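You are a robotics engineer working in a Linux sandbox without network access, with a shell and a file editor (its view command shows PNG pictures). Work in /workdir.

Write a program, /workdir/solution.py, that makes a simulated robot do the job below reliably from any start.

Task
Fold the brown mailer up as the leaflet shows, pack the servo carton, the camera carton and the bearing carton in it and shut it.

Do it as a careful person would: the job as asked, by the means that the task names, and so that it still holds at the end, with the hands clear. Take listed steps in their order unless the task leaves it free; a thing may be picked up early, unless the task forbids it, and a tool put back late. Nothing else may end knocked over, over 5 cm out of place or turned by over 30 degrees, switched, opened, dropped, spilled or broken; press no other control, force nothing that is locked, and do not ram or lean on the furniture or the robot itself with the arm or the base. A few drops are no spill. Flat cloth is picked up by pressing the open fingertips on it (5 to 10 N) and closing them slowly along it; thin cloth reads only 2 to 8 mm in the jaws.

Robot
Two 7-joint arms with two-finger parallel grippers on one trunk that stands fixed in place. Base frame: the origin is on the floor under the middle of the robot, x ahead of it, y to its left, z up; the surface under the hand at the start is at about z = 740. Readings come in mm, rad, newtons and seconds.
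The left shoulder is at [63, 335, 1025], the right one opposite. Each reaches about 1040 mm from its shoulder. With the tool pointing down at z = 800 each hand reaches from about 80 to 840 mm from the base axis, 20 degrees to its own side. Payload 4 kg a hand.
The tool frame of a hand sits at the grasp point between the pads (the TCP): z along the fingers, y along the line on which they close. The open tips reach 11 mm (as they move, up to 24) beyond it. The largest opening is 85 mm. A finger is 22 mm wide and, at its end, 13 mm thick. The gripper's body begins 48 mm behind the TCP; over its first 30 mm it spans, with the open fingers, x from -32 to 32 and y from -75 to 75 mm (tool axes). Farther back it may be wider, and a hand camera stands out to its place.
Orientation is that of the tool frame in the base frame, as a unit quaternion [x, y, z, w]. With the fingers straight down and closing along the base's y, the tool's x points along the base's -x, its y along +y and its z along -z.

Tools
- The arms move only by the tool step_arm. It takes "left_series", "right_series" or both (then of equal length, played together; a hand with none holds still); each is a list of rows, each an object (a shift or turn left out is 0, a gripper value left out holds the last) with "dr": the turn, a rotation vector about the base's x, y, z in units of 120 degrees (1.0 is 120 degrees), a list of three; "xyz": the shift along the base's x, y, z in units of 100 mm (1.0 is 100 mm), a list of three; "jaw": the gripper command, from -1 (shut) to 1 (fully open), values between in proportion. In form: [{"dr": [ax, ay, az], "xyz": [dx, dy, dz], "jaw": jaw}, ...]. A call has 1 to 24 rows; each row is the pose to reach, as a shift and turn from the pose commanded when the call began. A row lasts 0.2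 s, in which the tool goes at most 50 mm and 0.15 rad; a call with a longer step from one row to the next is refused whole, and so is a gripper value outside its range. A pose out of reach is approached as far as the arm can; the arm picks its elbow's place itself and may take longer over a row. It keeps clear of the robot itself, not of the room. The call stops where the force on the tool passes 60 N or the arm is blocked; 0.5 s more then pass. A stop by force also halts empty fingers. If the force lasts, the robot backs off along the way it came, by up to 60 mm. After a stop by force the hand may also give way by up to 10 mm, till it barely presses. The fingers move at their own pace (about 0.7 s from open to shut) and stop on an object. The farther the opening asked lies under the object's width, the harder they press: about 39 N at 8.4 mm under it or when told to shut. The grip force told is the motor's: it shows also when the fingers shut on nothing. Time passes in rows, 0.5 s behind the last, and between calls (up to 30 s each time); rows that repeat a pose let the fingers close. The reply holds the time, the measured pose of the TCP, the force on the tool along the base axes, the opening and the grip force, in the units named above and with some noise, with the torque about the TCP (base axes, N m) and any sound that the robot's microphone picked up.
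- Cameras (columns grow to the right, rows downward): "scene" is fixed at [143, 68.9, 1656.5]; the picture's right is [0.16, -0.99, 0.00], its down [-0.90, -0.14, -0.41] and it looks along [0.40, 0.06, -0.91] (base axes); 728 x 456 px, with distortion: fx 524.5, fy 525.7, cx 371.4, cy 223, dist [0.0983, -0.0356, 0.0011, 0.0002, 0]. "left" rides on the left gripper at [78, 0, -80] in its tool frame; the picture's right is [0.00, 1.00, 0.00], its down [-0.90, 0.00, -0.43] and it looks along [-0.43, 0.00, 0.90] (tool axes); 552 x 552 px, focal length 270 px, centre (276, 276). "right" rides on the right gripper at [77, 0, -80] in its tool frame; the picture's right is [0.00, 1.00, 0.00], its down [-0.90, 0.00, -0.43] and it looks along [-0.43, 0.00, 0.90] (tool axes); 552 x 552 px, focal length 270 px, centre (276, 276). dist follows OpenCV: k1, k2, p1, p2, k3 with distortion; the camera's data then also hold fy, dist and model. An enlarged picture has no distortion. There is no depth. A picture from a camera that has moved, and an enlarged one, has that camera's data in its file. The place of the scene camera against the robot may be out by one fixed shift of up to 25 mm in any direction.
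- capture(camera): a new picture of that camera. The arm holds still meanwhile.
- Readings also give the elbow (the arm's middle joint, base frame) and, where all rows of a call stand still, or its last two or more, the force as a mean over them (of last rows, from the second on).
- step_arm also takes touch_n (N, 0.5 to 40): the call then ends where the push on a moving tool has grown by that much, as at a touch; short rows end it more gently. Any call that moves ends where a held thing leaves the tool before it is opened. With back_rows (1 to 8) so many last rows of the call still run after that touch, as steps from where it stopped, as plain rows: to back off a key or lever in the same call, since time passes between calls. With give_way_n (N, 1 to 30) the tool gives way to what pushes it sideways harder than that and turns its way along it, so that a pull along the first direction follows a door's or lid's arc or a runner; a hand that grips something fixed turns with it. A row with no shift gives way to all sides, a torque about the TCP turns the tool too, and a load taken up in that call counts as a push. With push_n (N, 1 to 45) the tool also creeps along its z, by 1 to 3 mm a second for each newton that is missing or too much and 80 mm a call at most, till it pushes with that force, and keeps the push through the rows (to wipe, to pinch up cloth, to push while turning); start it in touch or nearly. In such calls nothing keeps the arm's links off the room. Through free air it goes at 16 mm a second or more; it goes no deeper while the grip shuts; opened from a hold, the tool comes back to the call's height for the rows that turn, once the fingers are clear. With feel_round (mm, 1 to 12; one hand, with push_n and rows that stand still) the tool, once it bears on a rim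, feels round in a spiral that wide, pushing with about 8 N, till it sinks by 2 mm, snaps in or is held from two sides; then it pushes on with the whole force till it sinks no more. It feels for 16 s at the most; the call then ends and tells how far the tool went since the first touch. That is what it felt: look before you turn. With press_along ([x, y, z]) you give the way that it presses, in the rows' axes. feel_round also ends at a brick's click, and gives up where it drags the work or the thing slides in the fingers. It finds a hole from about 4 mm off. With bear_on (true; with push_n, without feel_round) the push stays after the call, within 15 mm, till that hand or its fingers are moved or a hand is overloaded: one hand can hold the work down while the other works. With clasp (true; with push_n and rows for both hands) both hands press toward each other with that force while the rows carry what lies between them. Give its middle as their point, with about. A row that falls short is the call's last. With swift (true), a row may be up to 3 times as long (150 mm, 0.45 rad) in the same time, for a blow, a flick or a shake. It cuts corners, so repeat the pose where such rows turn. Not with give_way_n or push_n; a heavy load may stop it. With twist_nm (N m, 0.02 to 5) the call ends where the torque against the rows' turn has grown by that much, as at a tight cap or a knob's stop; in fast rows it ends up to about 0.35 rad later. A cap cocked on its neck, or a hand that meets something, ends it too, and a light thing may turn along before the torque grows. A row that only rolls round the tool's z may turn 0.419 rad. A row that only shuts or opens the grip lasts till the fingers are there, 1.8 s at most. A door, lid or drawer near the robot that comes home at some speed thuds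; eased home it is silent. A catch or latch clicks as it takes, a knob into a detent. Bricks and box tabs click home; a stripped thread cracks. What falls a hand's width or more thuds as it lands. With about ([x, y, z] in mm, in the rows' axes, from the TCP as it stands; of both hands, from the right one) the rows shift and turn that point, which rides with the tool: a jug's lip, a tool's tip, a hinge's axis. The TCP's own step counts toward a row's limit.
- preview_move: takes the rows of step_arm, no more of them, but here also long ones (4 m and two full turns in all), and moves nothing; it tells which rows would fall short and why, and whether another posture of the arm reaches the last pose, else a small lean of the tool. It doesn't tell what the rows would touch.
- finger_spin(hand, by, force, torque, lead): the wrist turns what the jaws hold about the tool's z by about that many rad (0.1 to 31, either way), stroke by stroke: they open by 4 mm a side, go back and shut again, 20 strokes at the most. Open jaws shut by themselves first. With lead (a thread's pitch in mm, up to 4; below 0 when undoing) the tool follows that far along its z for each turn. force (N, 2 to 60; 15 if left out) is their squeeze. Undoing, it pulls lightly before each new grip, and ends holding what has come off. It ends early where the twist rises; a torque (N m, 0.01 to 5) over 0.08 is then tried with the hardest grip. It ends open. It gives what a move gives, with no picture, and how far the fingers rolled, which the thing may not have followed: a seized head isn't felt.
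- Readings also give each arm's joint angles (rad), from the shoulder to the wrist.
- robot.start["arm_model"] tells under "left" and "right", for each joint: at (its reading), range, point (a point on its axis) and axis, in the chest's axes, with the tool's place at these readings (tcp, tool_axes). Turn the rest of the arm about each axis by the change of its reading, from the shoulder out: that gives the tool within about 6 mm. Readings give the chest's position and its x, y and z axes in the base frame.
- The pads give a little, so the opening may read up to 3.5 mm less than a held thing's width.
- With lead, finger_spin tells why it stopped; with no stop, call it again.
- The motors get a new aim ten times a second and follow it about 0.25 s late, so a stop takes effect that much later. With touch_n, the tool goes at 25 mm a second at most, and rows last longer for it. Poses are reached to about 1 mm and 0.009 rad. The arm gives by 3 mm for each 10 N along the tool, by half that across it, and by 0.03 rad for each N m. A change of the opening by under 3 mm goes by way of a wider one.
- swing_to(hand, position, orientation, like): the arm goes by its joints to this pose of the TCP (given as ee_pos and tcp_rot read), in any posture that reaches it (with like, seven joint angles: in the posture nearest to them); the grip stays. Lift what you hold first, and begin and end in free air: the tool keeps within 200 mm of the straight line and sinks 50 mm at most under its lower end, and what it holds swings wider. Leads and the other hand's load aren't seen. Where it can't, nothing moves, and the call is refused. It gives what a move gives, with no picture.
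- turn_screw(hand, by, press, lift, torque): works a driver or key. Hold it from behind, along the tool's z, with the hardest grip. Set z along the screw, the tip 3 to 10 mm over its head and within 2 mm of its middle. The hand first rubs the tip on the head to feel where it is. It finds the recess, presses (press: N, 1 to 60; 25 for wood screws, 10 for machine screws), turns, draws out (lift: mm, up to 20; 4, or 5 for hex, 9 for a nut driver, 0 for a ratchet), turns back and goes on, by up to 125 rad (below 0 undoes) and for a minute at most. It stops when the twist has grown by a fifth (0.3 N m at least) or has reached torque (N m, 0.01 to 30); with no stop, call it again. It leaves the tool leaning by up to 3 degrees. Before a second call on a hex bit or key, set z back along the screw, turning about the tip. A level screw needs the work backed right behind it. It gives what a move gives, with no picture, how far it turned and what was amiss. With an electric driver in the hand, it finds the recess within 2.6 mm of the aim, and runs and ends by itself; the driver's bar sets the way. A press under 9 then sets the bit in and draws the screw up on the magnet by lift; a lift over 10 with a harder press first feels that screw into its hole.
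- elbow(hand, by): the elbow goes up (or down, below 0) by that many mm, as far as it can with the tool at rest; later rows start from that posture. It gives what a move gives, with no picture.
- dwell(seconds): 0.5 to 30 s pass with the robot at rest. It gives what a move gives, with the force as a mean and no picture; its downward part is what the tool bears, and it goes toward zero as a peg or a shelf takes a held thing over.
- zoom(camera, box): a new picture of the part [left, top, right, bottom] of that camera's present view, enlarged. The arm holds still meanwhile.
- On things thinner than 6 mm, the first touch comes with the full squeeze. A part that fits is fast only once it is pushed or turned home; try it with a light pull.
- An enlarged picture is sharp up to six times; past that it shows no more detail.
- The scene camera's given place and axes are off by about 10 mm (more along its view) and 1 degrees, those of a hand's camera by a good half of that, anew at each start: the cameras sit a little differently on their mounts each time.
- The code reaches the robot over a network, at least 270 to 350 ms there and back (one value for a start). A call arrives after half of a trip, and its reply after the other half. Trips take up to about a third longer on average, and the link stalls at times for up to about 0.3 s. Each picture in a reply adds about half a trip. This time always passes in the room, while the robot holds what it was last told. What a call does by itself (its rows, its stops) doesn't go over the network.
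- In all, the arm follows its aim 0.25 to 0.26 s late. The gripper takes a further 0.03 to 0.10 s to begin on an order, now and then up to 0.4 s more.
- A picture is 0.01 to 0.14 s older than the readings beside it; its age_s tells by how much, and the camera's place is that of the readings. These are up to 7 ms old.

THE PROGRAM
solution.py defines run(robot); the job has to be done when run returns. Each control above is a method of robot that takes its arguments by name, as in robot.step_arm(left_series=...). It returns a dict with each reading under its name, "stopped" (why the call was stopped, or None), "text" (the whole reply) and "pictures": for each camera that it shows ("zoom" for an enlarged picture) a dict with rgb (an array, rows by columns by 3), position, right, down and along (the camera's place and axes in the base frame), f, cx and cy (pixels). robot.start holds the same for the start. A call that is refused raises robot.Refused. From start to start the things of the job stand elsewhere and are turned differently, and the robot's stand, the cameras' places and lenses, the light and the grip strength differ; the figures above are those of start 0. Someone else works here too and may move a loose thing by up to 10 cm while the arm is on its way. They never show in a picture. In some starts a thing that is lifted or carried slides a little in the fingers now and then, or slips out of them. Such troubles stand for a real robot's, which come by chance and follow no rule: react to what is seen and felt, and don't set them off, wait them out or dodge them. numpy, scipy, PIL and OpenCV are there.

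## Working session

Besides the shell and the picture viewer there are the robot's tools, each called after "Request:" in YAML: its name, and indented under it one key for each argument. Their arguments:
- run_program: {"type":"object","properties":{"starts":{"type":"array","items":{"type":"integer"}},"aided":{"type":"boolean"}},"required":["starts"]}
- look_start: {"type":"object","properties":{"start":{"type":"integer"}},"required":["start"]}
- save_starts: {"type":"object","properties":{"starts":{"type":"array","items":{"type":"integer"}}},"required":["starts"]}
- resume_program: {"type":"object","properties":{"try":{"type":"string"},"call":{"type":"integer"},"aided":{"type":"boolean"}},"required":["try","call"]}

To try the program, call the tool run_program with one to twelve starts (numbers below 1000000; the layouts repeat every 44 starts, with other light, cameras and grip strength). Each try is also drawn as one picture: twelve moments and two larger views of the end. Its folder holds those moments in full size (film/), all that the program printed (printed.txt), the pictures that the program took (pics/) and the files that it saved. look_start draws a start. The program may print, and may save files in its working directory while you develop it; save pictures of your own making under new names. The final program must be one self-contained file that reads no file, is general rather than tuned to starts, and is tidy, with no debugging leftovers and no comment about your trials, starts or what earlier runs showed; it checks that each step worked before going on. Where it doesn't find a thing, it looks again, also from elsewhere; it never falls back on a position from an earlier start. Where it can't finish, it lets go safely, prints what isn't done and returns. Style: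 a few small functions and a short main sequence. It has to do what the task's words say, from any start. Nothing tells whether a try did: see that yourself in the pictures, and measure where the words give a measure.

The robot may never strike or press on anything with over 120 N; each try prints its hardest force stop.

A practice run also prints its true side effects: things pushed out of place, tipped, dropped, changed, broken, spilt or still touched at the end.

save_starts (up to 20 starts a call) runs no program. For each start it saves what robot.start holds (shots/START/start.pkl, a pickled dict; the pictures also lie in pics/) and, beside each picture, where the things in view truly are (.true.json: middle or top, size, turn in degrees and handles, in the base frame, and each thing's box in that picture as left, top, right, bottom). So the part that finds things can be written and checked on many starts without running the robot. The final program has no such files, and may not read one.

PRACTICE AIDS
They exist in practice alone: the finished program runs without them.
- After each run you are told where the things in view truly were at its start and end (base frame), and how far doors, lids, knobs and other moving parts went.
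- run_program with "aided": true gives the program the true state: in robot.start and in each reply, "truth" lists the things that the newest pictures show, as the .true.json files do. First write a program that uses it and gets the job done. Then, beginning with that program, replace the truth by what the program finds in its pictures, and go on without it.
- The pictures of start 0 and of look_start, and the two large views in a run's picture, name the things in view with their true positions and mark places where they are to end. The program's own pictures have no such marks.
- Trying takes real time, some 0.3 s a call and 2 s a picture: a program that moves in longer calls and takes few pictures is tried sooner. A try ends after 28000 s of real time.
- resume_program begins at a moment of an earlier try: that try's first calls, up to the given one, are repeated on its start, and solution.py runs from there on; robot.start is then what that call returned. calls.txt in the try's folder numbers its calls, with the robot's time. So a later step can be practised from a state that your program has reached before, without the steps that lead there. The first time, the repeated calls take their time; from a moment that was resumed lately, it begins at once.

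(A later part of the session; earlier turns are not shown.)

```bash
cd /workdir && cat dev/src/b_vision.py dev/src/d_plan.py dev/src/e_look.py
```

```text
# ---------------------------------------------------------------- seeing

CARD, MAT = 1, -1


class Camera:
    """What is learnt about a camera: the shift and turn of its mount, the shift of its arm's
    readings, and its colour cast."""
    DOUBT = [4, 4, 8, .5, .5, .5, 1.5, 1.5, 1.5]

    def __init__(self):
        self.error, self.cast = np.zeros(9), 0.0


class View:
    """A picture, with its pixels sorted into brown card, blue mat and all else."""

    def __init__(self, picture, camera):
        self.picture, self.camera = picture, camera
        self.axes = np.array([picture['right'], picture['down'], picture['along']])
        self.rgb = cv2.GaussianBlur(np.float32(picture['rgb']), (0, 0), .7) + 4
        self.warmth = self.rgb[..., 0] - self.rgb[..., 2]
        self.sort_pixels()

    def sort_pixels(self):
        red, green, blue = np.moveaxis(np.log(self.rgb), 2, 0)
        self.tint, self.greenness = red - blue - self.camera.cast, green - (red + blue) / 2
        plain = (abs(self.greenness - .04) < .12) & (self.rgb.max(2) > 30)
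        warm = self.tint > np.where(self.rgb[..., 0] > 250, .1, .2)
        self.kind = np.float32(CARD * (plain & warm & (self.tint < 1.2))
                               + MAT * (plain & (self.tint < -.1) & (self.tint > -.8)))

    def local(self, points):
        mount, twist, arm = self.camera.error.reshape(3, 3)
        return (points + (TABLE + arm - self.picture['position'])) @ (turn(twist) @ self.axes).T + mount

    def project(self, points):
        picture, local = self.picture, self.local(points)
        x, y = np.moveaxis(local[..., :2] / np.maximum(local[..., 2:], 10), -1, 0)
        if 'dist' in picture:
            k1, k2, p1, p2, k3 = picture['dist']
            r2 = np.minimum(x * x + y * y, 1.5)
            gain = 1 + r2 * (k1 + r2 * (k2 + r2 * k3))
            x, y = (x * gain + 2 * p1 * x * y + p2 * (r2 + 2 * x * x),
                    y * gain + 2 * p2 * x * y + p1 * (r2 + 2 * y * y))
        return np.stack([picture['cx'] + picture['f'] * x,
                         picture['cy'] + picture.get('fy', picture['f']) * y], -1) - .5

    def ground(self):
        """Where the line of sight through each pixel meets the table."""
        picture, (rows, columns) = self.picture, np.indices(self.kind.shape)
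        rays = np.dstack([columns - picture['cx'], rows - picture['cy'], 0 * rows + picture['f']]) @ self.axes
        eye = picture['position'] - TABLE
        return eye - rays * eye[2] / np.minimum(rays[..., 2:], -1)

    def cover(self, outlines):
        """The pixels that these outlines fill."""
        mask = np.zeros(self.kind.shape, np.uint8)
        for outline in outlines:
            if self.local(outline)[:, 2].min() > 10:
                cv2.fillPoly(mask, [np.int32(self.project(outline) * 16)], 1, shift=4)
        return mask


def read(image, pixels, smooth=False):
    """The image's values at rows of pixels; 0 outside it."""
    return cv2.remap(image, np.float32(pixels), None, cv2.INTER_LINEAR if smooth else cv2.INTER_NEAREST)


def search(views, mailer, spots):
    """Of these places, the one where most of the mailer's edges have card inside and mat outside."""
    inner, outer, scores = mailer.rim(-10)[::6], mailer.rim(14)[::6], []
    for some in np.array_split(spots, len(spots) // 4000 + 1):
        pairs = [read(view.kind, view.project(place(inner, some)))
                 - read(view.kind, view.project(place(outer, some))) for view in views]
        scores.append((np.hstack(pairs) == CARD - MAT).sum(1))
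    return spots[np.hstack(scores).argmax()]


def match_edges(view, mailer, reach):
    """Looks for the step from card to mat near each point of the mailer's expected silhouette.
    Gives the points found, the way out at each, where the step lies that way and how sure it is,
    and the share of the points in sight that were found."""
    points, beside, above = (place(mailer.rim(*by), mailer.spot) for by in ((0, 0), (1, 0), (0, 1)))
    pixels = view.project(points)
    tangent = view.project(points + np.cross(above - points, beside - points)) - pixels
    way = tangent[:, ::-1] * (1, -1) / (np.linalg.norm(tangent, axis=1, keepdims=True) + 1e-9)
    mask = np.float32(view.cover(mailer.outlines()))
    way *= np.diff(read(mask, pixels[:, None] + vec(3, -3)[:, None] * way[:, None]))
    line = pixels[:, None] + np.arange(-reach - 3, reach + 4)[:, None] * way[:, None]
    kind, warmth = (np.lib.stride_tricks.sliding_window_view(values, 7, 1)
                    for values in (read(view.kind, line), read(view.warmth, line, True)))
    step = (kind[..., 0] == CARD) & (kind[..., 6] == MAT)
    strength = step * (warmth[..., :3].sum(2) - warmth[..., 4:].sum(2))
    best = (strength * np.exp(-np.linspace(-1, 1, 2 * reach + 1) ** 2 / 2)).argmax(1)
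    found = np.flatnonzero(strength.max(1) > 40)
    profile = warmth[found, best[found]]
    card_share = ((profile - profile[:, 6:]) / (profile[:, :1] - profile[:, 6:])).clip(0, 1)
    thickness = abs(((view.project(above) - pixels) * way).sum(1))[found]
    offset = best[found] - reach - 3.5 + card_share.sum(1) - thickness
    noise = np.hypot(.5, .5 * view.picture['f'] / view.local(points[found])[:, 2])
    in_sight = way.any(1) & (kind[:, reach, [0, 6]] != 0).all(1)
    return found, way[found], (pixels[found] * way[found]).sum(1) + offset, noise, in_sight.sum()


def fit(views, mailer, cameras=(), reaches=(14, 14, 8, 8, 4, 3, 3)):
    """Moves and bends the mailer, and corrects these cameras, till its edges match the views.
    Gives the share of the visible edges that match, and how far off its place may be."""
    def put(values):
        mailer.spot = values[:3]
        mailer.angles = dict(zip(CREASES, values[3:]))
        for camera, error in zip(cameras, values[3 + len(CREASES):].reshape(-1, 9)):
            camera.error = error

    def misses(values):
        put(values)
        points = place(mailer.rim(), mailer.spot)
        return np.hstack([((view.project(points[found]) * way).sum(1) - seen) / noise
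                          for view, (found, way, seen, noise, _) in zip(views, matches)])

    usual, leeway = np.transpose(list(mailer.expected.values()))
    errors = [camera.error for camera in cameras]
    values = np.hstack([mailer.spot, list(mailer.angles.values()), *errors])
    expected = np.hstack([mailer.spot, usual, *errors])
    doubt = np.hstack([5, 5, 2, leeway, Camera.DOUBT * len(cameras)])
    for reach in reaches:
        matches = [match_edges(view, mailer, reach) for view in views]
        miss = misses(values)
        slopes = np.stack([(misses(values + nudge) - miss) / .01 for nudge in .01 * np.eye(len(values))], 1)
        weighted = slopes.T / (1 + (3 * miss / reach) ** 2)
        spread = np.linalg.inv(weighted @ slopes + np.diag(doubt ** -2))
        values = values - spread @ (weighted @ miss + (values - expected) / doubt ** 2)
        put(values)
    matched = (abs(miss) < 2.5).sum() / max(sum(match[4] for match in matches), 30)
    return matched, np.sqrt(np.diag(spread)[:3] @ (1, 1, 4))


def likeliest_angle(views, mailer, table, crease, usual):
    """The angle of this crease at which the mailer covers the most card and the least mat, on the table."""
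    def evidence(view):
        square = np.ones((7, 7), np.uint8)
        on_table = read(table.support, cells(view.ground())) > 15
        return cv2.erode(view.kind, square).clip(0, 1) * on_table + cv2.dilate(view.kind, square).clip(-1, 0)

    def overlap(angle):
        outlines = Mailer(*mailer.spot, mailer.angles | {crease: angle}).outlines()
        return sum((image * view.cover(outlines)).sum() for view, image in zip(views, images)) - 5 * abs(angle - usual)

    images = list(map(evidence, views))
    return max(range(usual % 5, usual + 15, 5), key=overlap)


def learn_casts(views, mailer):
    """Sets each camera's colour cast from the tints of the blank and of the mat around it."""
    inner, outer = (place(mailer.rim(out), mailer.spot) for out in (-10, 14))
    for camera in {view.camera for view in views}:
        tints = np.hstack([read(view.tint, view.project(np.stack([inner, outer])))
                           for view in views if view.camera is camera])
        card, mat = tints[:, (tints[0] > .1) & (tints[1] < .1) & (tints[1] != 0)]
        if len(mat) > 30:
            camera.cast += (np.median(card) + 2 * np.median(mat)) / 3
    for view in views:
        view.sort_pixels()


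# ---------------------------------------------------------------- the table and the cartons

CELL = 5
MAP_X, MAP_Y = np.arange(100, 950, CELL), np.arange(-450, 700, CELL)
MAP = grid(MAP_X, MAP_Y, [0]).reshape(len(MAP_X), len(MAP_Y), 3)
CARTONS = {'camera': (46, 46, 16), 'bearing': (50, 36, 16), 'servo': (56, 42, 21)}


def cells(points):
    return (points[..., 1::-1] - (MAP_Y[0], MAP_X[0])) / CELL


def patches(outlines):
    """The map's cells under these outlines."""
    mask = np.zeros(MAP.shape[:2], np.uint8)
    for outline in outlines:
        cv2.fillPoly(mask, [np.int32(cells(outline).round())], 1)
    return mask


def filled(mask, size):
    """The mask with its holes and bays of less than so many cells filled."""
    return cv2.morphologyEx(np.uint8(mask), cv2.MORPH_CLOSE, np.ones((size, size), np.uint8))


def depth_in(mask):
    """How far each cell lies inside the mask; below 0 outside it."""
    inside, outside = (cv2.distanceTransform(np.uint8(part), cv2.DIST_L2, 5) for part in (mask > 0, mask == 0))
    return (inside - outside) * CELL


def distance_to(spot):
    return np.linalg.norm(MAP[..., :2] - spot[:2], axis=2)


def mat_seen(views, mailer):
    """The cells where the mat is bare or lies under the mailer, and the mat's front edge."""
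    square = np.ones((5, 5), np.uint8)
    bare = np.max([cv2.morphologyEx(np.uint8(read(view.kind, view.project(MAP)) == MAT), cv2.MORPH_OPEN, square)
                   for view in views], 0)
    _, parts = cv2.connectedComponents(filled(bare | patches(mailer.outlines()), 5))
    mat = parts == parts.flat[distance_to(mailer.spot).argmin()]
    front = MAP_X[((mat & bare).sum(1) > 30).argmax()]
    return mat & (MAP[..., 0] >= front), front


def carton_pixels(view, mailer, name):
    """1 where the view shows this carton's colour, 0.5 for white, -1 for the mat, the mailer and
    the other cartons, and a little less than 0 for all else."""
    tint, greenness, red = view.tint, view.greenness, view.rgb[..., 0]
    on_mailer = (cv2.dilate(view.cover(mailer.outlines()), np.ones((5, 5))) > 0) & (view.kind == CARD)
    bright = red > min(1.3 * np.median(red[view.kind == MAT]), 250)
    colours = {'camera': (greenness > .14) & (tint < -.15),
               'bearing': (abs(greenness - .15) < .3) & (tint > np.where(bright, .25, .7)) & ~on_mailer,
               'servo': (greenness < -.14) & (tint < .1)}
    other = (view.kind == MAT) | on_mailer | np.any(list(colours.values()), 0)
    floor = place(grid(range(-40, 41, 5), range(-70, 71, 5), [0]), mailer.spot)
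    floor_tint = np.median(read(tint, view.project(floor[None])))
    print_on_mailer = on_mailer & (abs(tint - floor_tint) > .15) & (floor_tint > .2)
    return np.float32(np.select([view.rgb.max(2) < 35, colours[name], print_on_mailer, other, bright],
                                [-.01, 1, -.1, -1, .5], -.1))


def carton_corners(name):
    length, width, height = CARTONS[name]
    return grid((-length / 2, length / 2), (-width / 2, width / 2), (0, height))


def find_carton(views, mailer, name, within):
    """The place of a carton whose middle lies in these cells of the map, or None."""
    images = [carton_pixels(view, mailer, name) for view in views]
    tops = np.array([read(image, view.project(MAP + (0, 0, CARTONS[name][2])))
                     for view, image in zip(views, images)])
    seen = np.maximum((tops != 0).sum(0), 1)
    colour, ground = (np.float32((tops == value).sum(0) / seen) for value in (1, -1))
    middle, large = (cv2.boxFilter(3 * colour - .5 * ground, -1, (n, n), normalize=False) for n in (15, 23))
    island = (cv2.blur(colour, (7, 7)) - (large - middle) / 304 - .4) * within
    if island.max() < .15:
        return None

    def overlap(spot):
        total = 0
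        for view, image in zip(views, images):
            corners = view.project(place(carton_corners(name), spot)) * 2
            (left, top), (right, bottom) = np.int32(corners.min(0) - 2), np.int32(corners.max(0) + 3)
            if max(right - left, bottom - top) < 600:
                mask = np.zeros((bottom - top, right - left), np.uint8)
                cv2.fillConvexPoly(mask, cv2.convexHull(np.int32((corners - (left, top)) * 16)), 1, shift=4)
                part = cv2.warpAffine(image, np.float32([[2, 0, -left], [0, 2, -top]]), mask.shape[::-1])
                total += (part * mask).sum()
        return total

    spot = MAP.reshape(-1, 3)[island.argmax()]
    spot = max(spot + grid((-8, 0, 8), (-8, 0, 8), range(0, 180, 15)), key=overlap)
    for size in (4, 3, 2, 1.5, 1, .5):
        spot = max(spot + size * grid((0, -1, 1), (0, -1, 1), (0, -1.5, 1.5)), key=overlap)
    return Frame(*spot)


# ---------------------------------------------------------------- choosing where to work

def strain(side, poses, spots):
    """By how many mm these poses in the mailer's frame lie beyond an arm's easy reach."""
    wrists = place([wrist(pose(*q)) for q in poses], spots)
    reach = np.linalg.norm(wrists - shoulder(side), axis=-1)
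    return np.max([265 - reach, reach - 700, 175 - wrists[..., 0], 0 * reach], 0).max(-1)


class Table:
    """Where things can stand on the mat, and where the blank has room, which is also off its front edge."""

    def __init__(self, mat, front):
        self.mat = filled(mat, 21)
        self.support = depth_in(self.mat)
        self.room = depth_in(self.mat | (abs(MAP[..., 0] - (front + 180) / 2) < (front - 140) / 2))
        self.sides_place = place_for_sides(self)
        self.back_place = place_for_back(self, self.sides_place)

    @staticmethod
    def lack(depth, points, spots):
        """By how many mm these points in the mailer's frame lack 8 mm of this support or room."""
        found = read(depth, cells(place([(x, y, 0) for x, y in points], np.reshape(spots, (-1, 3)))), True)
        return np.maximum(8 - found, 0).max(1)


BLANK_CORNERS = [(x, s * y) for s in (1, -1) for x, y in (
    (-112, 100), (-94, 132), (-46, 213), (0, 214), (46, 213), (120, 130), (187, 129), (260, 66), (266, 0))]


def place_for_sides(table):
    """Where the sides are folded and the mailer is packed and shut."""
    spots = grid(range(430, 530, 5), range(60, 280, 5), (8, 12, 16))
    cost = (table.lack(table.support, [(-52, 87), (-52, -87), (-24, 238), (-24, -238)], spots)
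            + table.lack(table.room, [(50, 214), (50, -214), (150, 130), (150, -130), (130, 0)], spots)
            + strain(1, [(33, 82, 15, -37)], spots)
            + strain(-1, [(19, -10, 80, -8), (-9, 16, 80, -8), (94, -15, 150, 0, -22), (-22, -15, 124, 0, -8)], spots)
            + table.lack(table.support, [(-60, -345), (60, -345)], spots) * .15
            + abs(spots - (465, 145, 12)) @ (.08, .03, .3))
    return spots[cost.argmin()]


def place_for_back(table, near):
    """Where the back wall is raised, which needs room beyond the tuck."""
    spots = grid(range(320, 480, 5), range(40, 290, 10), range(0, 50, 5))
    cost = (table.lack(table.support, [(-45, 87), (-45, -87), (-30, -190), (300, -30), (300, 50)], spots)
            + table.lack(table.room, BLANK_CORNERS, spots)
            + strain(1, [(284, 10, 0), (-98, 15, 108, -26)], spots)
            + strain(-1, [(5, -10, 0), (0, -190, 0, 0, -25)], spots)
            + abs(spots - (430, near[1], 5)) @ (.03, .05, .1))
    return spots[cost.argmin()]


def way_between(table, start, end):
    """Places through which the blank gets from one place to another, brushing against the least."""
    def way(bow, turning):
        share = np.linspace(0, 1, 13)[:, None]
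        middles = np.array([place([(60, 0, 0)], spot)[0, :2] for spot in (start, end)])
        middle = middles[0] + share * (middles[1] - middles[0]) + sin(180 * share) * bow
        yaw = start[2] + share * turning
        return np.hstack([middle - 60 * np.hstack([cos(yaw), sin(yaw)]), yaw])

    def cost(option):
        spots = way(*option)
        return (table.lack(table.room, BLANK_CORNERS, spots).sum() + table.lack(table.support, [(30, 0)], spots).sum()
                + strain(-1, [(-53, 0, 50)], spots).max() + .05 * np.hypot(*option[0]) + .2 * abs(option[1]))

    short = wrap(end[2] - start[2])
    bows = grid(range(-100, 61, 20), range(-100, 101, 20))
    return way(*min(itertools.product(bows, (short, short - 360 * np.sign(short))), key=cost))


def crowding(hand, work, hold):
    """By how many mm the arms come too near each other at these poses in the mailer's frame."""
    lines = [arm_line(side, hand.rig.mailer.at(*q)) for side, q in ((hand.side, work), (-hand.side, hold))]
    ones, others = (np.linspace(line[:-1], line[1:], 12).reshape(-1, 3) for line in lines)
    return max(140 - np.linalg.norm(ones[:, None] - others, axis=2).min(), 0)


def roles_for_front(rig):
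    """The hand that folds the front wall, and the pose in which the other holds the blank meanwhile."""
    def post(y, lean):
        return pose(0, y, 2 + 11 * sin(lean), 0, lean * np.sign(y), 90 * np.sign(y), 65)

    def cost(option):
        hand, y, lean = option
        s, spot = np.sign(y), rig.mailer.spot
        lifting = [(pose(x, -30 * s, z), pose(30, -27 * s, 0, 4, 18 * s)) for x, z in ((-130, 0), (-130, 90), (-70, 50))]
        sweeping = [(pose(x, -45 * s, z), post(y, lean)) for x, z in ((-120, 20), (-50, 50), (-20, 25))]
        return (sum(strain(hand.side, [work], spot) + strain(-hand.side, [hold], spot) + crowding(hand, work, hold)
                    for work, hold in lifting + sweeping)
                + 3 * rig.table.lack(rig.table.support, [(-40, y * 1.05), (40, y * 1.05)], spot)[0]
                - .1 * abs(y) + .1 * lean)

    hand, y, lean = min(itertools.product(rig.hands, (180, -180, 150, -150), (0, 20)), key=cost)
    return hand, post(-hand.side * y, lean)


def easy_azimuth(hand, poses):
    """The azimuth, as near 180 as may be, that keeps the wrist off its stop at these poses."""
    def winding(azimuth):
        return max(158, *[abs(posture(hand.side, hand.placed(pose(*q[:3], azimuth=azimuth)))[6]) for q in poses])

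    return min((180, 165, 195, 150, 210), key=winding)


def parking(table, cartons, spots):
    """New places for the cartons that lie where the blank goes on these spots or the hands work."""
    blank = np.array([(x, y, 0) for x, y in BLANK_CORNERS[:9] + BLANK_CORNERS[:8:-1]])
    hands = (place(grid((-170, -110), (-50, 50), [0])[[0, 1, 3, 2]], spots[0]),
             place(grid((-100, 100), (-245, 245), [0])[[0, 1, 3, 2]], spots[-1]))
    clear = -depth_in(patches([*place(blank, spots), *hands]))
    reach = np.linalg.norm(MAP + (0, 0, 345) - shoulder(-1), axis=2)
    ease = np.min([clear - 40, table.support - 28, 700 - reach, reach - 280, MAP[..., 0] - 230], 0)
    places, moves = {name: carton.spot for name, carton in cartons.items()}, {}
    for name in sorted(places, key=lambda name: ease.flat[distance_to(places[name]).argmin()]):
        here = distance_to(places[name])
        apart = np.min([distance_to(spot) for other, spot in places.items() if other != name], 0) - 80
        if min(apart.flat[here.argmin()], clear.flat[here.argmin()] - 40, 700 - reach.flat[here.argmin()]) < 0:
            best = (np.minimum(np.minimum(ease, apart), 12) - .02 * here).argmax()
            places[name] = moves[name] = MAP.reshape(-1, 3)[best]
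    return moves


# ---------------------------------------------------------------- finding things

OVERLOOK = pose(60, 20, 250, 0, 25, gap=85)  # from here a hand sees into the mailer, over its upright lid
LOOKOUT = pose(110, 100, 150, 0, 35, -90)  # from here it sees the mailer's back and side
NEARBY = grid(range(-120, 121, 8), range(-120, 121, 8), range(-32, 33, 4))
ANYWHERE = grid(range(220, 660, 12), range(-100, 420, 12), range(-180, 180, 6))


def home(hand):
    return pose(370, 185 + 285 * hand.side, 280, gap=85)


def views_around(hand):
    """Pictures of the table from three sides."""
    s, views = hand.side, []
    for q in (pose(420, 130 + 110 * s, 150, 0, 25 * s, 180, 85), pose(430, 130 - 20 * s, 230, 0, 0, -90 * s, 85),
              pose(520, 130 + 150 * s, 260, -15, 0, 0, 85)):
        hand.travel(q)
        views.append(hand.view())
    hand.travel(home(hand))
    return views


def survey(rig):
    """Finds the blank, calibrates the cameras on it, and maps the mat."""
    rig.cameras = {name: Camera() for name in rig.cameras}
    for hand in rig.hands:
        hand.swing(home(hand))
    views = [rig.view('scene'), *views_around(rig.left), *views_around(rig.right)]
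    mailer = rig.mailer = Mailer(0, 0, 0)
    mailer.spot = search(views[0:1] + views[2::3], mailer, ANYWHERE)
    if fit(views, mailer, list(rig.cameras.values()), (24, 20, 14, 14, 8, 8, 4, 3, 3))[0] < .7:
        raise Failed('the blank is not found')
    learn_casts(views, mailer)
    rig.table = Table(*mat_seen(views, mailer))


def locate(rig, views, spot):
    """Takes the mailer's place from these views if they show it well near this spot."""
    trial = Mailer(*spot, rig.mailer.angles)
    trial.expected = rig.mailer.expected
    matched, doubt = fit(views, trial)
    if matched < .5 or doubt > 2.5:
        return False
    rig.mailer.spot, rig.mailer.angles = trial.spot, trial.angles
    return True


def look(rig, views):
    """Updates the mailer's place: from the first view if that will do, else by a search in all cameras."""
    if not locate(rig, views[:1], rig.mailer.spot):
        views = views + [rig.view(name) for name, camera in rig.cameras.items()
                         if camera not in [view.camera for view in views]]
        if not any(locate(rig, views, search(views, rig.mailer, spots))
                   for spots in (rig.mailer.spot + NEARBY, ANYWHERE)):
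            raise Failed('the mailer is not seen')


def approach(hand, q, height=0):
    """Brings the hand over a pose in the mailer's frame, and looks where the mailer is now."""
    rig, q = hand.rig, q + shift(z=max(height - q[2], 0))
    before = rig.mailer.spot
    hand.travel(hand.placed(q))
    view = hand.view()
    look(rig, [view])
    if not rig.mailer.near(before, 20, 6):
        raise Failed('the mailer has been moved')
    if not rig.mailer.near(before, 3, 1):
        hand.work(q)
    return view


def confirm(hand, crease, usual, least, steady=False):
    """Looks at a crease that has been folded; fails if it stands at less than the least angle.
    With steady, it also fails if the mailer has slid away from the folding finger."""
    rig, before = hand.rig, hand.rig.mailer.spot
    views = [hand.view(), rig.view('scene')]
    rig.mailer.expect({crease: usual}, 5)
    with contextlib.suppress(Failed):
        look(rig, views)
    rig.mailer.expect({crease: likeliest_angle(views, rig.mailer, rig.table, crease, usual)}, 5)
    look(rig, views)
    if rig.mailer.angles[crease] < least:
        raise Failed(f'the {crease} crease stands at {rig.mailer.angles[crease]:.0f} degrees')
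    if steady and not rig.mailer.near(before, 9, 5):
        raise Failed('the mailer has slid away')


def seek_carton(hand, name, views):
    """Updates a carton's place from these views, or else from further ones."""
    rig = hand.rig
    carton = find_carton(views, rig.mailer, name, rig.table.support > -30)
    for x, y in ((360, -100), (480, -200), (480, 100), (330, 200)):
        if carton is None:
            hand.travel(pose(x, y, 280, gap=85))
            carton = find_carton([hand.view()], rig.mailer, name, rig.table.support > -30)
    if carton is None:
        raise Failed(f'the {name} carton is not found')
    rig.cartons[name] = carton
```

```bash
cd /workdir && cat dev/src/g_fold.py; cat dev/x_drop.py; cat dev/debug.py; cat dev/mk
```

```text
# ---------------------------------------------------------------- folding

def retire(hand):
    """Takes a hand out of the other's way, to the side of the mailer."""
    hand.let_go()
    q = hand.placed(pose(-20, 220, 140, 0, 10))
    if not hand.is_at(q, 15):
        hand.travel(q)


def hold(hand, post, height, force=24):
    """Holds the mailer down with the fingertips at this pose."""
    if not np.array_equal(hand.post, post):
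        hand.let_go()
        approach(hand, post, height)
        hand.work(post + shift(z=8), mm=25, sync=True)
        hand.work(post, mm=4)
        hand.bear(force)
        hand.post = post
    hand.keep_bearing()


def hold_floor(hand):
    if not hand.bearing:
        retire(hand.other)
    hold(hand, pose(-8, 15, 5, -4, 15), 130, 34)


def hold_ridge(hand):
    """Takes a fresh hold on the top of a side wall, clear of the lid's way."""
    def astride(x, y, z):
        return pose(x, y, z, 0, 18, 90, 40)

    if not hand.bearing:
        retire(hand.other)
        retire(hand)
        hand.travel(hand.placed(astride(-25, 220, 140)))
        approach(hand, astride(-25, 105, 100))
        hand.work(astride(-25, 92, 69), mm=25)
    hand.let_go()
    hold(hand, astride(-15, 92, 61), 69, 30)


def lift_edge(hand, edge, out, length, azimuth):
    """Bends a flat panel up by pushing its free edge toward its crease and raising it along an arc."""
    def arc(angle, push):
        inward = length * (1 - cos(angle)) + push * cos(angle) - 11
        height = (length - .3 * push) * sin(angle) - sink * cos(angle)
        return pose(*(edge - vec(*out) * inward), height, azimuth=azimuth)

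    push, sink = -7, 1.5
    approach(hand, arc(0, push), 90)
    hand.work(arc(0, push) + shift(z=7), mm=25, rest=1, sync=True)
    hand.sync()
    for _ in range(13):
        hand.work(arc(0, push), mm=3, rest=2)
        against, bearing = hand.force()[:2] @ hand.rig.mailer.along(out[0], out[1] * hand.side), hand.force()[2]
        if against > 13 and (bearing > 3 or sink == 5):
            break
        sink = min(sink + np.clip(6 - bearing, 0, 5) / 3, 5)
        if bearing > 2 or (sink == 5 and push > -7):
            push = np.clip(push + np.clip(15 - against, 0, 7) / 1.2, 5, 22)
        elif sink == 5:  # the table ends short of the finger, so it feels for it closer to the panel
            push, sink = -2, 1.5
            hand.work(arc(0, -7) + shift(z=6), arc(0, push) + shift(z=6), mm=5, rest=1)
    hand.work(*[arc(angle, push) for angle in range(3, 61, 3)])
    hand.work(arc(60, -5), arc(30, -25))


def raise_front(rig):
    """Lifts the front wall's edge, then sweeps the wall well past upright so that it stays up."""
    def sweep(angle):
        x = 62 + 46 * cos(angle) + sin(angle) + 15 * max(cos(angle), 0)
        return pose(-x, 45 * s, 1 + 46 * sin(angle) - cos(angle), azimuth=azimuth)

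    hand, post = roles_for_front(rig)
    s = np.sign(post[1])
    if rig.mailer.angles['front'] < 20:
        hold(hand.other, pose(30, -27 * s, 6, 4, 18 * s, 0), 90, 34)
        lift_edge(hand, (-112, 30 * s), (-1, 0), 61, 180)
        confirm(hand, 'front', 25, 20)
    azimuth = easy_azimuth(hand, [(-130, 45 * s, 20), (-70, 45 * s, 50), (0, 45 * s, 130)])
    hold(hand.other, post, 45)
    approach(hand, sweep(22) + shift(x=-8), 60)
    hand.work(sweep(22) + shift(x=-8), mm=25, sync=True)
    hand.work(*map(sweep, range(24, 143, 6)), rest=2)
    hand.work(sweep(144), sweep(152))
    rig.wait(15)
    hand.work(*map(sweep, (140, 125, 110, 95, 80, 70)))
    hand.rise(105)
    hand.work(pose(0, 45 * s, 130, azimuth=azimuth, gap=60))
    rig.mailer.expect({'left front ear': -8, 'right front ear': -8}, 4)
    confirm(hand, 'front', 85, 70)
    clear_hands(rig)


def go_home(hand):
    hand.travel(home(hand), max(hand.rig.mailer.rim()[:, 2].max() + 30, 110))


def clear_hands(rig):
    """Takes both hands home, the one that holds the mailer down last."""
    for hand in sorted(rig.hands, key=lambda hand: hand.bearing):
        go_home(hand)


def carry(hand, spot):
    """Drags the mailer to this place, a quarter turn at a time: by its front wall, or by a locked side."""
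    rig = hand.rig
    for _ in range(5):
        if rig.mailer.near(spot, 20, 5):
            return
        clear_hands(rig)
        way = way_between(rig.table, rig.mailer.spot, spot)
        way = [Frame(*step) for step in way if abs(step[2] - way[0, 2]) < 100]
        s = min((1, -1), key=lambda s: abs(posture(hand.side, way[len(way) // 2].at(-53, 0, 42, azimuth=90 * s))[6]))
        locked = rig.mailer.angles[f'{hand.name} outer'] > 80
        pinch = pose(-28, 84.5 * hand.side, 44, -14) if locked else pose(-53, -35 * s, 42, azimuth=90 * s)
        mirrored = pinch * (1, hand.side, 1, 1, 1, hand.side, 1)
        approach(hand, with_gap(mirrored, 45), 100)
        hand.work(with_gap(mirrored, 45), mm=25, sync=True)
        hand.work(mirrored, rest=3)
        hand.work(mirrored + shift(z=8))
        hand.move(*[step.at(*pinch + shift(z=8)) for step in way[1:]], way[-1].at(*pinch), mm=20, sync=False)
        hand.move(way[-1].at(*with_gap(pinch, 30)), rest=2)
        hand.rise(110)
        rig.mailer.spot = way[-1].spot
        look(rig, [hand.view()])
    raise Failed('the mailer does not stay where it is put')


def raise_back(hand):
    """Lifts the tuck, pinches it and swings the lid with the back wall well past upright."""
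    def arc(angle, gap=0):
        lean = -np.clip((angle - 85) / 2.2, 0, 26)
        radius = 160.2 + np.interp(angle, [0, 10, 45, 95, 135], [0, 2, 0, 0, 5])
        return pose(51 + radius * cos(angle) + 27 * sin(lean), 15, 1 + radius * sin(angle) + 27 * cos(lean),
                    lean, 0, -90, gap)

    rig, angles = hand.rig, hand.rig.mailer.angles
    first = np.clip(angles['back'] + .6 * angles['lid'], 0, 85)
    straddle = arc(first, 60) + shift(x=27 * cos(first), z=-17 * cos(first))
    if first + angles['tuck'] < 23:
        hold(hand.other, pose(5, -12, 5, -4, 15), 90, 34)
        lift_edge(hand, (266, 10), (1, 0), 54.6, 180)
        confirm(hand, 'tuck', 28, 23)
    hold(hand.other, pose(0, 190, 6.6, 0, 25, -90, 65), 90)
    approach(hand, straddle, straddle[2] + 90)
    hand.work(straddle, mm=25, sync=True)
    hand.work(arc(first, 60), mm=5)
    hand.work(arc(first), rest=3)
    hand.work(*[arc(angle) for angle in (3, 6, 9, 12, 16, *range(20, 143, 7), 144, 149) if angle > first])
    rig.wait(20)
    hand.work(*map(arc, range(132, 84, -7)))
    hand.work(arc(86, 60), rest=2, sync=True)
    hand.rise(245)
    hand.work(pose(-10, 15, 245, azimuth=-90, gap=60))
    rig.mailer.expect({'lid': 7, 'tuck': 0, 'left wing': 0, 'right wing': 0}, 4)
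    confirm(hand, 'back', 82, 72)
    clear_hands(rig)


def fold_ear(hand, wall):
    """Sweeps the ear of the front or back wall in over the floor with a leaning finger."""
    def sweep(angle, off=1):
        out, inward = vec(0, 1), vec(-s * sin(82), 0)
        x, y = ((s * 54, 92.6) + (30 * cos(angle) + off * sin(angle)) * out
                + (30 * sin(angle) - off * cos(angle)) * inward)
        return pose(x + s * 11 * np.clip(3 * cos(angle), -1, 1), y, 17, 0, 45)

    s, crease = 1 if wall == 'back' else -1, f'{hand.name} {wall} ear'
    hold_floor(hand.other)
    approach(hand, sweep(0, 19) + shift(y=50), 110)
    hand.work(sweep(0, 19) + shift(y=50, z=30), sweep(0, 19), sync=True)
    hand.lower_elbow()
    hand.work(*map(sweep, np.linspace(0, 155, 20)))
    hand.rig.wait(8)
    hand.work(*map(sweep, np.linspace(155, 90, 5)), sweep(90, 36))
    hand.work(sweep(90, 36) + shift(y=40, z=50), sync=True)
    hand.rig.mailer.expect({wall: 76}, 5)
    confirm(hand, crease, 88, 55, steady=True)


def square_walls(hand):
    """Pushes the front and back walls upright again, as folding the ears leans them out."""
    def tip(x, y, z):
        return pose(x, y, z, 0, 45)

    hold_floor(hand.other)
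    approach(hand, tip(-88, 72, 90))
    hand.work(tip(-88, 72, 40), sync=True)
    hand.work(tip(-61, 72, 40), mm=6, rest=1)
    hand.work(tip(-88, 72, 40), tip(-88, 170, 70), tip(125, 190, 110), tip(125, 112, 110), sync=True)
    hand.work(tip(54, 112, 110), mm=10, rest=1, sync=True)
    hand.work(tip(100, 112, 110), tip(100, 190, 110), mm=15, sync=True)
    hand.rig.mailer.expect({'front': 86}, 3)
    retire(hand)
    confirm(hand, 'back', 82, 72)


def raise_side(hand):
    """Lifts the side's inner wall, pinches it and pulls the outer wall up by it."""
    def arc(angle, gap=0):
        ridge = (angle + 90) / 2
        return pose(-10, 87.2 + 60.6 * cos(angle) + 5.4 * cos(ridge), 29 + 58.6 * sin(angle) + 5.4 * sin(ridge),
                    gap=gap)

    hold_floor(hand.other)
    if hand.rig.mailer.angles[f'{hand.name} inner'] < 18:
        lift_edge(hand, (-24, 212), (0, 1), 61.5, -90)
        confirm(hand, f'{hand.name} inner', 25, 18)
    approach(hand, pose(-10, 181, 11, gap=70), 70)
    hand.work(pose(-10, 181, 11, gap=70), mm=25, sync=True)
    hand.work(arc(0, 70), mm=5)
    hand.work(arc(0), rest=3)
    hand.work(*map(arc, range(5, 91, 5)), rest=2)
    hand.work(arc(75), arc(60), arc(60, 50), rest=2)
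    hand.rise(140)
    retire(hand)
    confirm(hand, f'{hand.name} outer', 42, 30)


def roll_side(hand):
    """Pushes the side upright, and rolls the inner wall over the ears with one finger while
    the other backs the outer wall."""
    def fork(out, z, lean, gap=0):
        return pose(-8, 87.2 + out + gap / 2 * cos(lean), z - gap / 2 * sin(lean), 0, lean, gap=gap)

    def rolled(angle):
        lean, behind = np.interp(angle, [60, 90, 135, 170], [40, 30, 15, 0]), np.interp(angle, [40, 60], [11.3, 0])
        out = -5.4 * sin(angle / 2) - 35 * sin(angle) + cos(angle) + behind * cos(lean)
        z = 61.6 + 5.4 * cos(angle / 2) + 35 * cos(angle) + sin(angle) - behind * sin(lean)
        room = np.interp(angle, [90, 135], [9, 1.5])
        return fork(out, z, lean, np.interp(angle, [15, 55], [0, 1]) * (room - out) / cos(lean))

    approach(hand, fork(135, 50, 40), 150)
    hand.work(fork(135, 50, 40), sync=True)
    hand.work(*[fork(10 + 101 * cos(angle), 101 * sin(angle) - 7, 40) for angle in range(35, 91, 5)], rest=1)
    hand.lower_elbow()
    hand.work(*map(rolled, np.linspace(4, 180, 48)), rest=1)
    hand.work(with_gap(rolled(180), 0), rest=3)
    hand.lower_elbow()


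def lock_side(hand):
    """Rolls the side in, then presses its ridge down and squeezes it till the tab clicks into the floor."""
    def astride(x, z, lean, gap):
        return pose(x, 88.2 - gap / 2, z, lean, gap=gap)

    rig, clicks = hand.rig, hand.rig.clicks
    hold_floor(hand.other)
    roll_side(hand)
    hand.work(astride(-8, 28, 0, 16), astride(33, 32, -37, 16), astride(33, 22, -37, 12), rest=2)
    for z in range(14, 0, -3):
        hand.work(astride(33, z, -37, 12), mm=2, rest=2)
        if hand.force()[2] > 9:
            break
    for depth in (9, 12, 15):
        squeezed = astride(33, z, -37, 0) + shift(y=-3.7)
        hand.work(astride(33, z, -37, 12), squeezed, rest=4)
        hand.work(squeezed - shift(z=depth), mm=2, rest=1)
        hand.work(astride(33, z - depth, -37, 13), rest=3)
        rig.wait(1)
        if rig.clicks > clicks:
            break
    hand.work(astride(33, 30, -37, 20), astride(-8, 90, 0, 30))
    retire(hand)
    locked = {'front ear': 90, 'back ear': 90, 'outer': 90, 'ridge': 85, 'inner': 95}
    locked = {f'{hand.name} {name}': angle for name, angle in locked.items()} | {'front': 86, 'back': 85}
    rig.mailer.expect(locked, 1)
    confirm(hand, f'{hand.name} outer', 90, 82)
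    rig.mailer.expect(locked, .8)


# ---------------------------------------------------------------- shutting

def look_from_behind(hand):
    hold_ridge(hand.other)
    if not hand.is_at(hand.placed(LOOKOUT)):
        hand.travel(hand.placed(LOOKOUT + shift(y=90)))
    approach(hand, LOOKOUT)


def fold_tuck(hand):
    """Pinches the tuck of the upright lid from the side and turns it forward about its crease."""
    def pinch(angle, gap=0, y=58):
        return pose(58 - 26 * sin(angle), y, 161 + 26 * cos(angle), 0, 90, 90 - angle, gap)

    hold_ridge(hand.other)
    approach(hand, OVERLOOK)
    hand.travel(hand.placed(pinch(0, 80, 150)), 240)
    hand.work(pinch(0, 80), mm=25, sync=True)
    hand.work(pinch(0), rest=3)
    hand.work(*map(pinch, range(4, 113, 6)), rest=1)
    hand.work(*map(pinch, range(104, 51, -6)))
    hand.work(pinch(56, 36), rest=2)
    hand.work(pinch(56, 36, 150), mm=25)
    hand.travel(hand.placed(OVERLOOK))
    confirm(hand, 'tuck', 52, 25)


def fold_wing(hand):
    """Bends a wing of the upright lid forward with one finger while the other backs the lid."""
    def fork(rear, out, gap):
        return pose(rear - gap / 2, 83.2 + out, 105, 0, 60, -90, gap)

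    def push(angle):
        pad = (np.interp(angle, [20, 45, 100, 130], (48, 45, 53, 57)) - 38 * sin(angle)
               + np.interp(angle, [75, 100, 130], [11.3, 0, -3]))
        gap = np.interp(angle, [20, 60], [0, 1]) * (np.interp(angle, [100, 140], [69, 58]) - pad)
        return fork(pad + gap, 38 * cos(angle) + sin(angle), gap)

    look_from_behind(hand)
    hand.travel(hand.placed(fork(105, 70, 0)))
    hand.work(fork(105, 38, 0), sync=True)
    hand.work(*map(push, np.linspace(0, 166, 41)), rest=1)
    hand.rig.wait(.5)
    hand.work(*map(push, np.linspace(158, 74, 10)), fork(77, 80, 50))
    hand.work(LOOKOUT + shift(y=70), sync=True)
    hand.travel(hand.placed(LOOKOUT))
    confirm(hand, f'{hand.name} wing', 90, 75, steady=True)


def shut(hand):
    """Tips the lid forward, guides the tuck in behind the front wall and presses the lid down."""
    def on_lid(slope, along, lean, gap, off=1, tilt=8):
        x = 55 - along * cos(slope) + off * sin(slope) - gap / 2 * cos(lean)
        z = 61.6 + along * sin(slope) + off * cos(slope) + gap / 2 * sin(lean) + 11 * sin(tilt)
        return pose(x, 15, z, lean, tilt, -90, gap)

    def behind(slope, off=1):
        return on_lid(slope, 88, 0, 0, off + 11.3 * sin(slope), np.interp(slope, [45, 80], [8, 22]))

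    rig = hand.rig
    look_from_behind(hand)
    rig.station = None
    rig.mailer.expect({'lid': 52}, 5)
    hand.work(behind(96, 17), mm=25)
    hand.work(*map(behind, np.linspace(96, 38, 15)), on_lid(32, 99, 0, 0), rest=1)
    hand.work(on_lid(37, 89, 0, 46), rest=3)
    hand.work(on_lid(37, 70, -18, 36), mm=3, rest=1)
    hand.work(*[on_lid(slope, 70, slope - 55, 36) for slope in range(35, 22, -2)], rest=1)
    hand.work(on_lid(18, 70, -18, 36), on_lid(13, 70, -5, 40), on_lid(10, 70, 0, 60), mm=3, rest=1)
    hand.work(on_lid(-3, 70, 0, 60), mm=3, rest=2)
    rig.wait(5)
    hand.travel(hand.placed(LOOKOUT))
    rig.mailer.expect({'tuck': 88}, 1.5)
    confirm(hand, 'lid', 92, 85)


def square_ends(hand):
    """Pushes the back and front walls of the shut mailer upright."""
    look_from_behind(hand)
    for off, on, lean in ((84, 63, 25), (-82, -61, 0)):
        clear, pressed = (pose(x, 30, 50, 0, lean, -90) for x in (off, on))
        hand.travel(hand.placed(clear), 110)
        hand.work(pressed, mm=4, rest=2)
        hand.work(clear)
    hand.travel(hand.placed(LOOKOUT))
    hand.rig.mailer.expect({'front': 90, 'back': 90}, 1.5)
    confirm(hand, 'lid', 92, 85)
    clear_hands(hand.rig)

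# ---- forced troubles
import zlib as _z
_put_in, _check = put_in, check_grip
def put_in(hand, name, *a):
    D.cur_name = name
    _put_in(hand, name, *a)
_approach = approach
def approach(hand, q, height=0):
    name = getattr(D, 'cur_name', None); done = D.__dict__.get('dropped') or set(); D.dropped = done
    if hand.taken_at is not None and name and name not in done:
        done.add(name)
        rng = np.random.default_rng(int(abs(hand.rig.robot.start['left_ee_pos'][0]) * 10) + len(name))
        if rng.random() < DROP_P:
            y = rng.choice(DROP_Y)
            hand.travel(hand.placed(pose(-17, y, 85, -14, gap=q[6])))
            log('DROP', name, y)
            hand.move(with_gap(hand.aim, q[6] + 24), rest=2); hand.rig.wait(1)
            hand.move(with_gap(hand.aim, q[6]), rest=2)
    return _approach(hand, q, height)
DROP_P, DROP_Y = .6, (140, 120, 110, 95, 75, 50, 20, 0)
_shut = shut
def shut(hand):
    w = Hand.work; D.shuts = getattr(D, 'shuts', 0) + 1; n = [0]
    spoil = D.shuts == 1 and int(abs(hand.rig.robot.start['left_ee_pos'][0]) * 10) % 3 == 0
    def peek(self, *way, **k):
        if self is hand and hand.rig.station is None:
            n[0] += 1
            if spoil and n[0] in (4, 5, 6):
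                log('SPOIL'); return
        w(self, *way, **k)
        if self is hand and hand.rig.station is None and n[0] in (3, 4, 5, 7):
            self.rig.view('scene'); self.rig.view('left')
            log('PEEK', local(self), ' '.join('%s %.0f' % (short(c), D.truth[tname(c)]['now']) for c in ('front', 'back', 'lid', 'tuck') if tname(c) in D.truth and D.n - D.truth[tname(c)]['n'] < 3))
    Hand.work = peek
    try: _shut(hand)
    finally: Hand.work = w


# ================================================================ DEBUG
import pickle, base64, zlib, time
np.set_printoptions(precision=1, suppress=True, linewidth=200)
class D: n = 0; truth = {}; cur = []; rig = None; states = {}
def log(*a):
    with open('log.txt', 'a') as f: print('#%d' % D.n, *a, file=f)
_call = Rig.call
def call(self, tool, **kw):
    D.n += 1
    r = _call(self, tool, **kw)
    for t in r.get('truth') or []: D.truth[t['name']] = t | {'n': D.n}
    if r.get('stopped') and 'held thing' not in r['stopped']: log('STOP', r['stopped'][:100], *[local(h) for h in self.hands])
    elif r.get('stopped'): log('held-stop')
    if 'left_ee_pos' in r and tool != 'capture':
        with open('trace.pk', 'ab') as f: pickle.dump((D.n, tool, kw, {k: r[k] for k in r if k.startswith(('left_', 'right_', 'stopped'))}), f)
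        with open('joints.txt', 'a') as f: print('#%d' % D.n, tool[:5], *['%s %s e%d' % (local(h), np.degrees(h.reading('joint angles')).round().astype(int), h.reading('elbow')[2] - 1025) for h in self.hands], sep=' | ', file=f)
    for l in r['text'].split('\n'):
        if 'heard' in l: log('HEARD', l[:100])
    return r
Rig.call = call
def local(h):
    m = h.rig.mailer; q = h.measured(); return '%s F%s' % (place([(*(q[:2] - m.spot[:2]), q[2])], (0, 0, -m.spot[2]))[0].round().astype(int), h.force().round().astype(int))
def tname(c):
    c = {'front': 'front wall', 'back': 'back wall', 'tuck': 'tuck flap'}.get(c, c)
    return 'brown mailer ' + c.replace('wing', 'lid wing').replace('outer', 'outer wall').replace('inner', 'inner wall').replace('ridge', 'wall top')
def short(c): return ''.join(w[0] for w in c.split()).upper() + ('' if ' ' in c else c[1])
def tspot():
    t = D.truth.get('brown mailer')
    return None if t is None else vec(*t['centre'][:2], wrap(t['yaw'] + 90))
def angles(rig):
    out = []
    for c in CREASES:
        t = D.truth.get(tname(c)); e = rig.mailer.angles[c]
        if t and D.n - t['n'] < 4 and (abs(t['now']) > 2.5 or abs(e) > 2.5): out.append('%s %.0f/%.0f' % (short(c), t['now'], e))
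    return ' '.join(out)
_fit = fit
def fit(views, mailer, *a):
    q = _fit(views, mailer, *a); t = tspot()
    log('  fit', len(views), 'm %.2f d %.1f' % q, mailer.spot, '' if t is None else 'err %s %s' % (wrap(mailer.spot - t), '' if D.n - D.truth['brown mailer']['n'] < 3 else 'old'))
    return q
_confirm = confirm
def confirm(hand, crease, *a, **k):
    try: _confirm(hand, crease, *a, **k)
    finally: log(' confirm', crease, '%.0f' % hand.rig.mailer.angles[crease], '|', angles(hand.rig))
_find = find_carton
def find_carton(views, mailer, name, within):
    c = _find(views, mailer, name, within); t = D.truth.get(name + ' carton')
    log('  carton', name, c and c.spot, 'err', c and t and np.r_[c.spot[:2] - t['centre'][:2], wrap(c.spot[2] - t['yaw'], 90 if name == 'camera' else 180)],
        t and tspot() is not None and ('in', place([(*(t['centre'][:2] - tspot()[:2]), t['centre'][2] - 740)], (0, 0, -tspot()[2]))[0], t.get('tilt')))
    return c
def state(rig):
    return dict(cams={k: (c.error, c.cast) for k, c in rig.cameras.items()}, m=(rig.mailer.spot, dict(rig.mailer.angles), dict(rig.mailer.expected)),
                cartons={k: c.spot for k, c in rig.cartons.items()}, table=rig.table and dict(vars(rig.table)),
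                station=rig.station, hands=[(h.bearing, h.post, h.aim) for h in rig.hands])
def restore(rig, s):
    for k, (e, c) in s['cams'].items(): rig.cameras[k].error, rig.cameras[k].cast = e, c
    rig.mailer.spot, rig.mailer.angles, rig.mailer.expected = s['m']
    rig.cartons = {k: Frame(*v) for k, v in s['cartons'].items()}
    rig.table = Table.__new__(Table); vars(rig.table).update(s['table'])
    rig.station = s.get('station')
    for h, v in zip(rig.hands, s['hands']): h.bearing, h.post, h.aim = v
_steps = list_steps
def list_steps(rig):
    D.rig = rig; steps = _steps(rig); D.steps = steps
    if RESUME: D.n = RESUME[0]; restore(rig, pickle.loads(zlib.decompress(base64.b64decode(RESUME[1]))))
    D.k = FIRST
    return steps[FIRST:LAST]
_attempt = attempt
def attempt(rig, step, arguments, *a):
    log('STEP', D.k, step.__name__, *[getattr(a, 'name', a) for a in arguments if a is not rig], 't=%.0f' % rig.reply['clock'], time.strftime('%H:%M:%S'))
    if D.k: open('state%02d.pk' % D.k, 'wb').write(zlib.compress(pickle.dumps((D.n, state(rig)))))
    D.k += 1
    _attempt(rig, step, arguments, *a)
    if step is survey: log('places', rig.table.back_place, rig.table.sides_place, *[c.error for c in rig.cameras.values()])
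_back = back_off
def back_off(rig):
    import sys
    log('FAILED', str(sys.exc_info()[1])[:150], *[local(h) for h in rig.hands], *[np.degrees(h.reading('joint angles')).round() for h in rig.hands])
    D.fails = getattr(D, 'fails', 0) + 1
    if D.fails > MAXFAIL:
        rig.view('scene'); log('angles', angles(rig)); raise StopIteration
    _back(rig)
_run = run
def run(robot):
    try: _run(robot)
    except StopIteration: print('debug stop')
    log('END t=%.0f' % D.rig.reply['clock'], time.strftime('%H:%M:%S'))
_work = Hand.work
def work(self, *way, **k):
    _work(self, *way, **k)
    e = wrap(self.measured() - self.placed(way[-1]))[:6]
    if self.is_free() and abs(e).max() > 8: log('SHORT', self.name, e.round(), self.joints().round())
Hand.work = work
#!/usr/bin/env python3
"""mk final | mk [first[:last]] [from=RUN] [fail=N]"""
import sys,glob,pickle,zlib,base64,os,time
os.chdir('/workdir')
src=''.join(open(f).read() for f in sorted(glob.glob('dev/src/*.py')))
args=sys.argv[1:]
if args!=['final']:
    o=dict(a.split('=') for a in args if '=' in a); r=([a for a in args if '=' not in a] or ['0:'])[0].split(':')+['']
    first=int(r[0] or 0); resume=None
    if 'from' in o:
        d=glob.glob('runs/'+o['from']+'*')[0]; n,s=pickle.loads(zlib.decompress(open(d+'/state%02d.pk'%first,'rb').read()))
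        resume=(n,base64.b64encode(zlib.compress(pickle.dumps(s))).decode()); print('resume',os.path.basename(d),'call',n)
    src+='\nFIRST, LAST, MAXFAIL = %d, %s, %s\nRESUME = %r\n'%(first,r[1] or None,o.get('fail',3),resume)+open('dev/debug.py').read()
    if 'extra' in o: src+=open(o['extra']).read()
open('solution.py','w').write(src); compile(src,'solution.py','exec'); print(len(src.split('\n')),'lines',time.strftime('%H:%M'))
```

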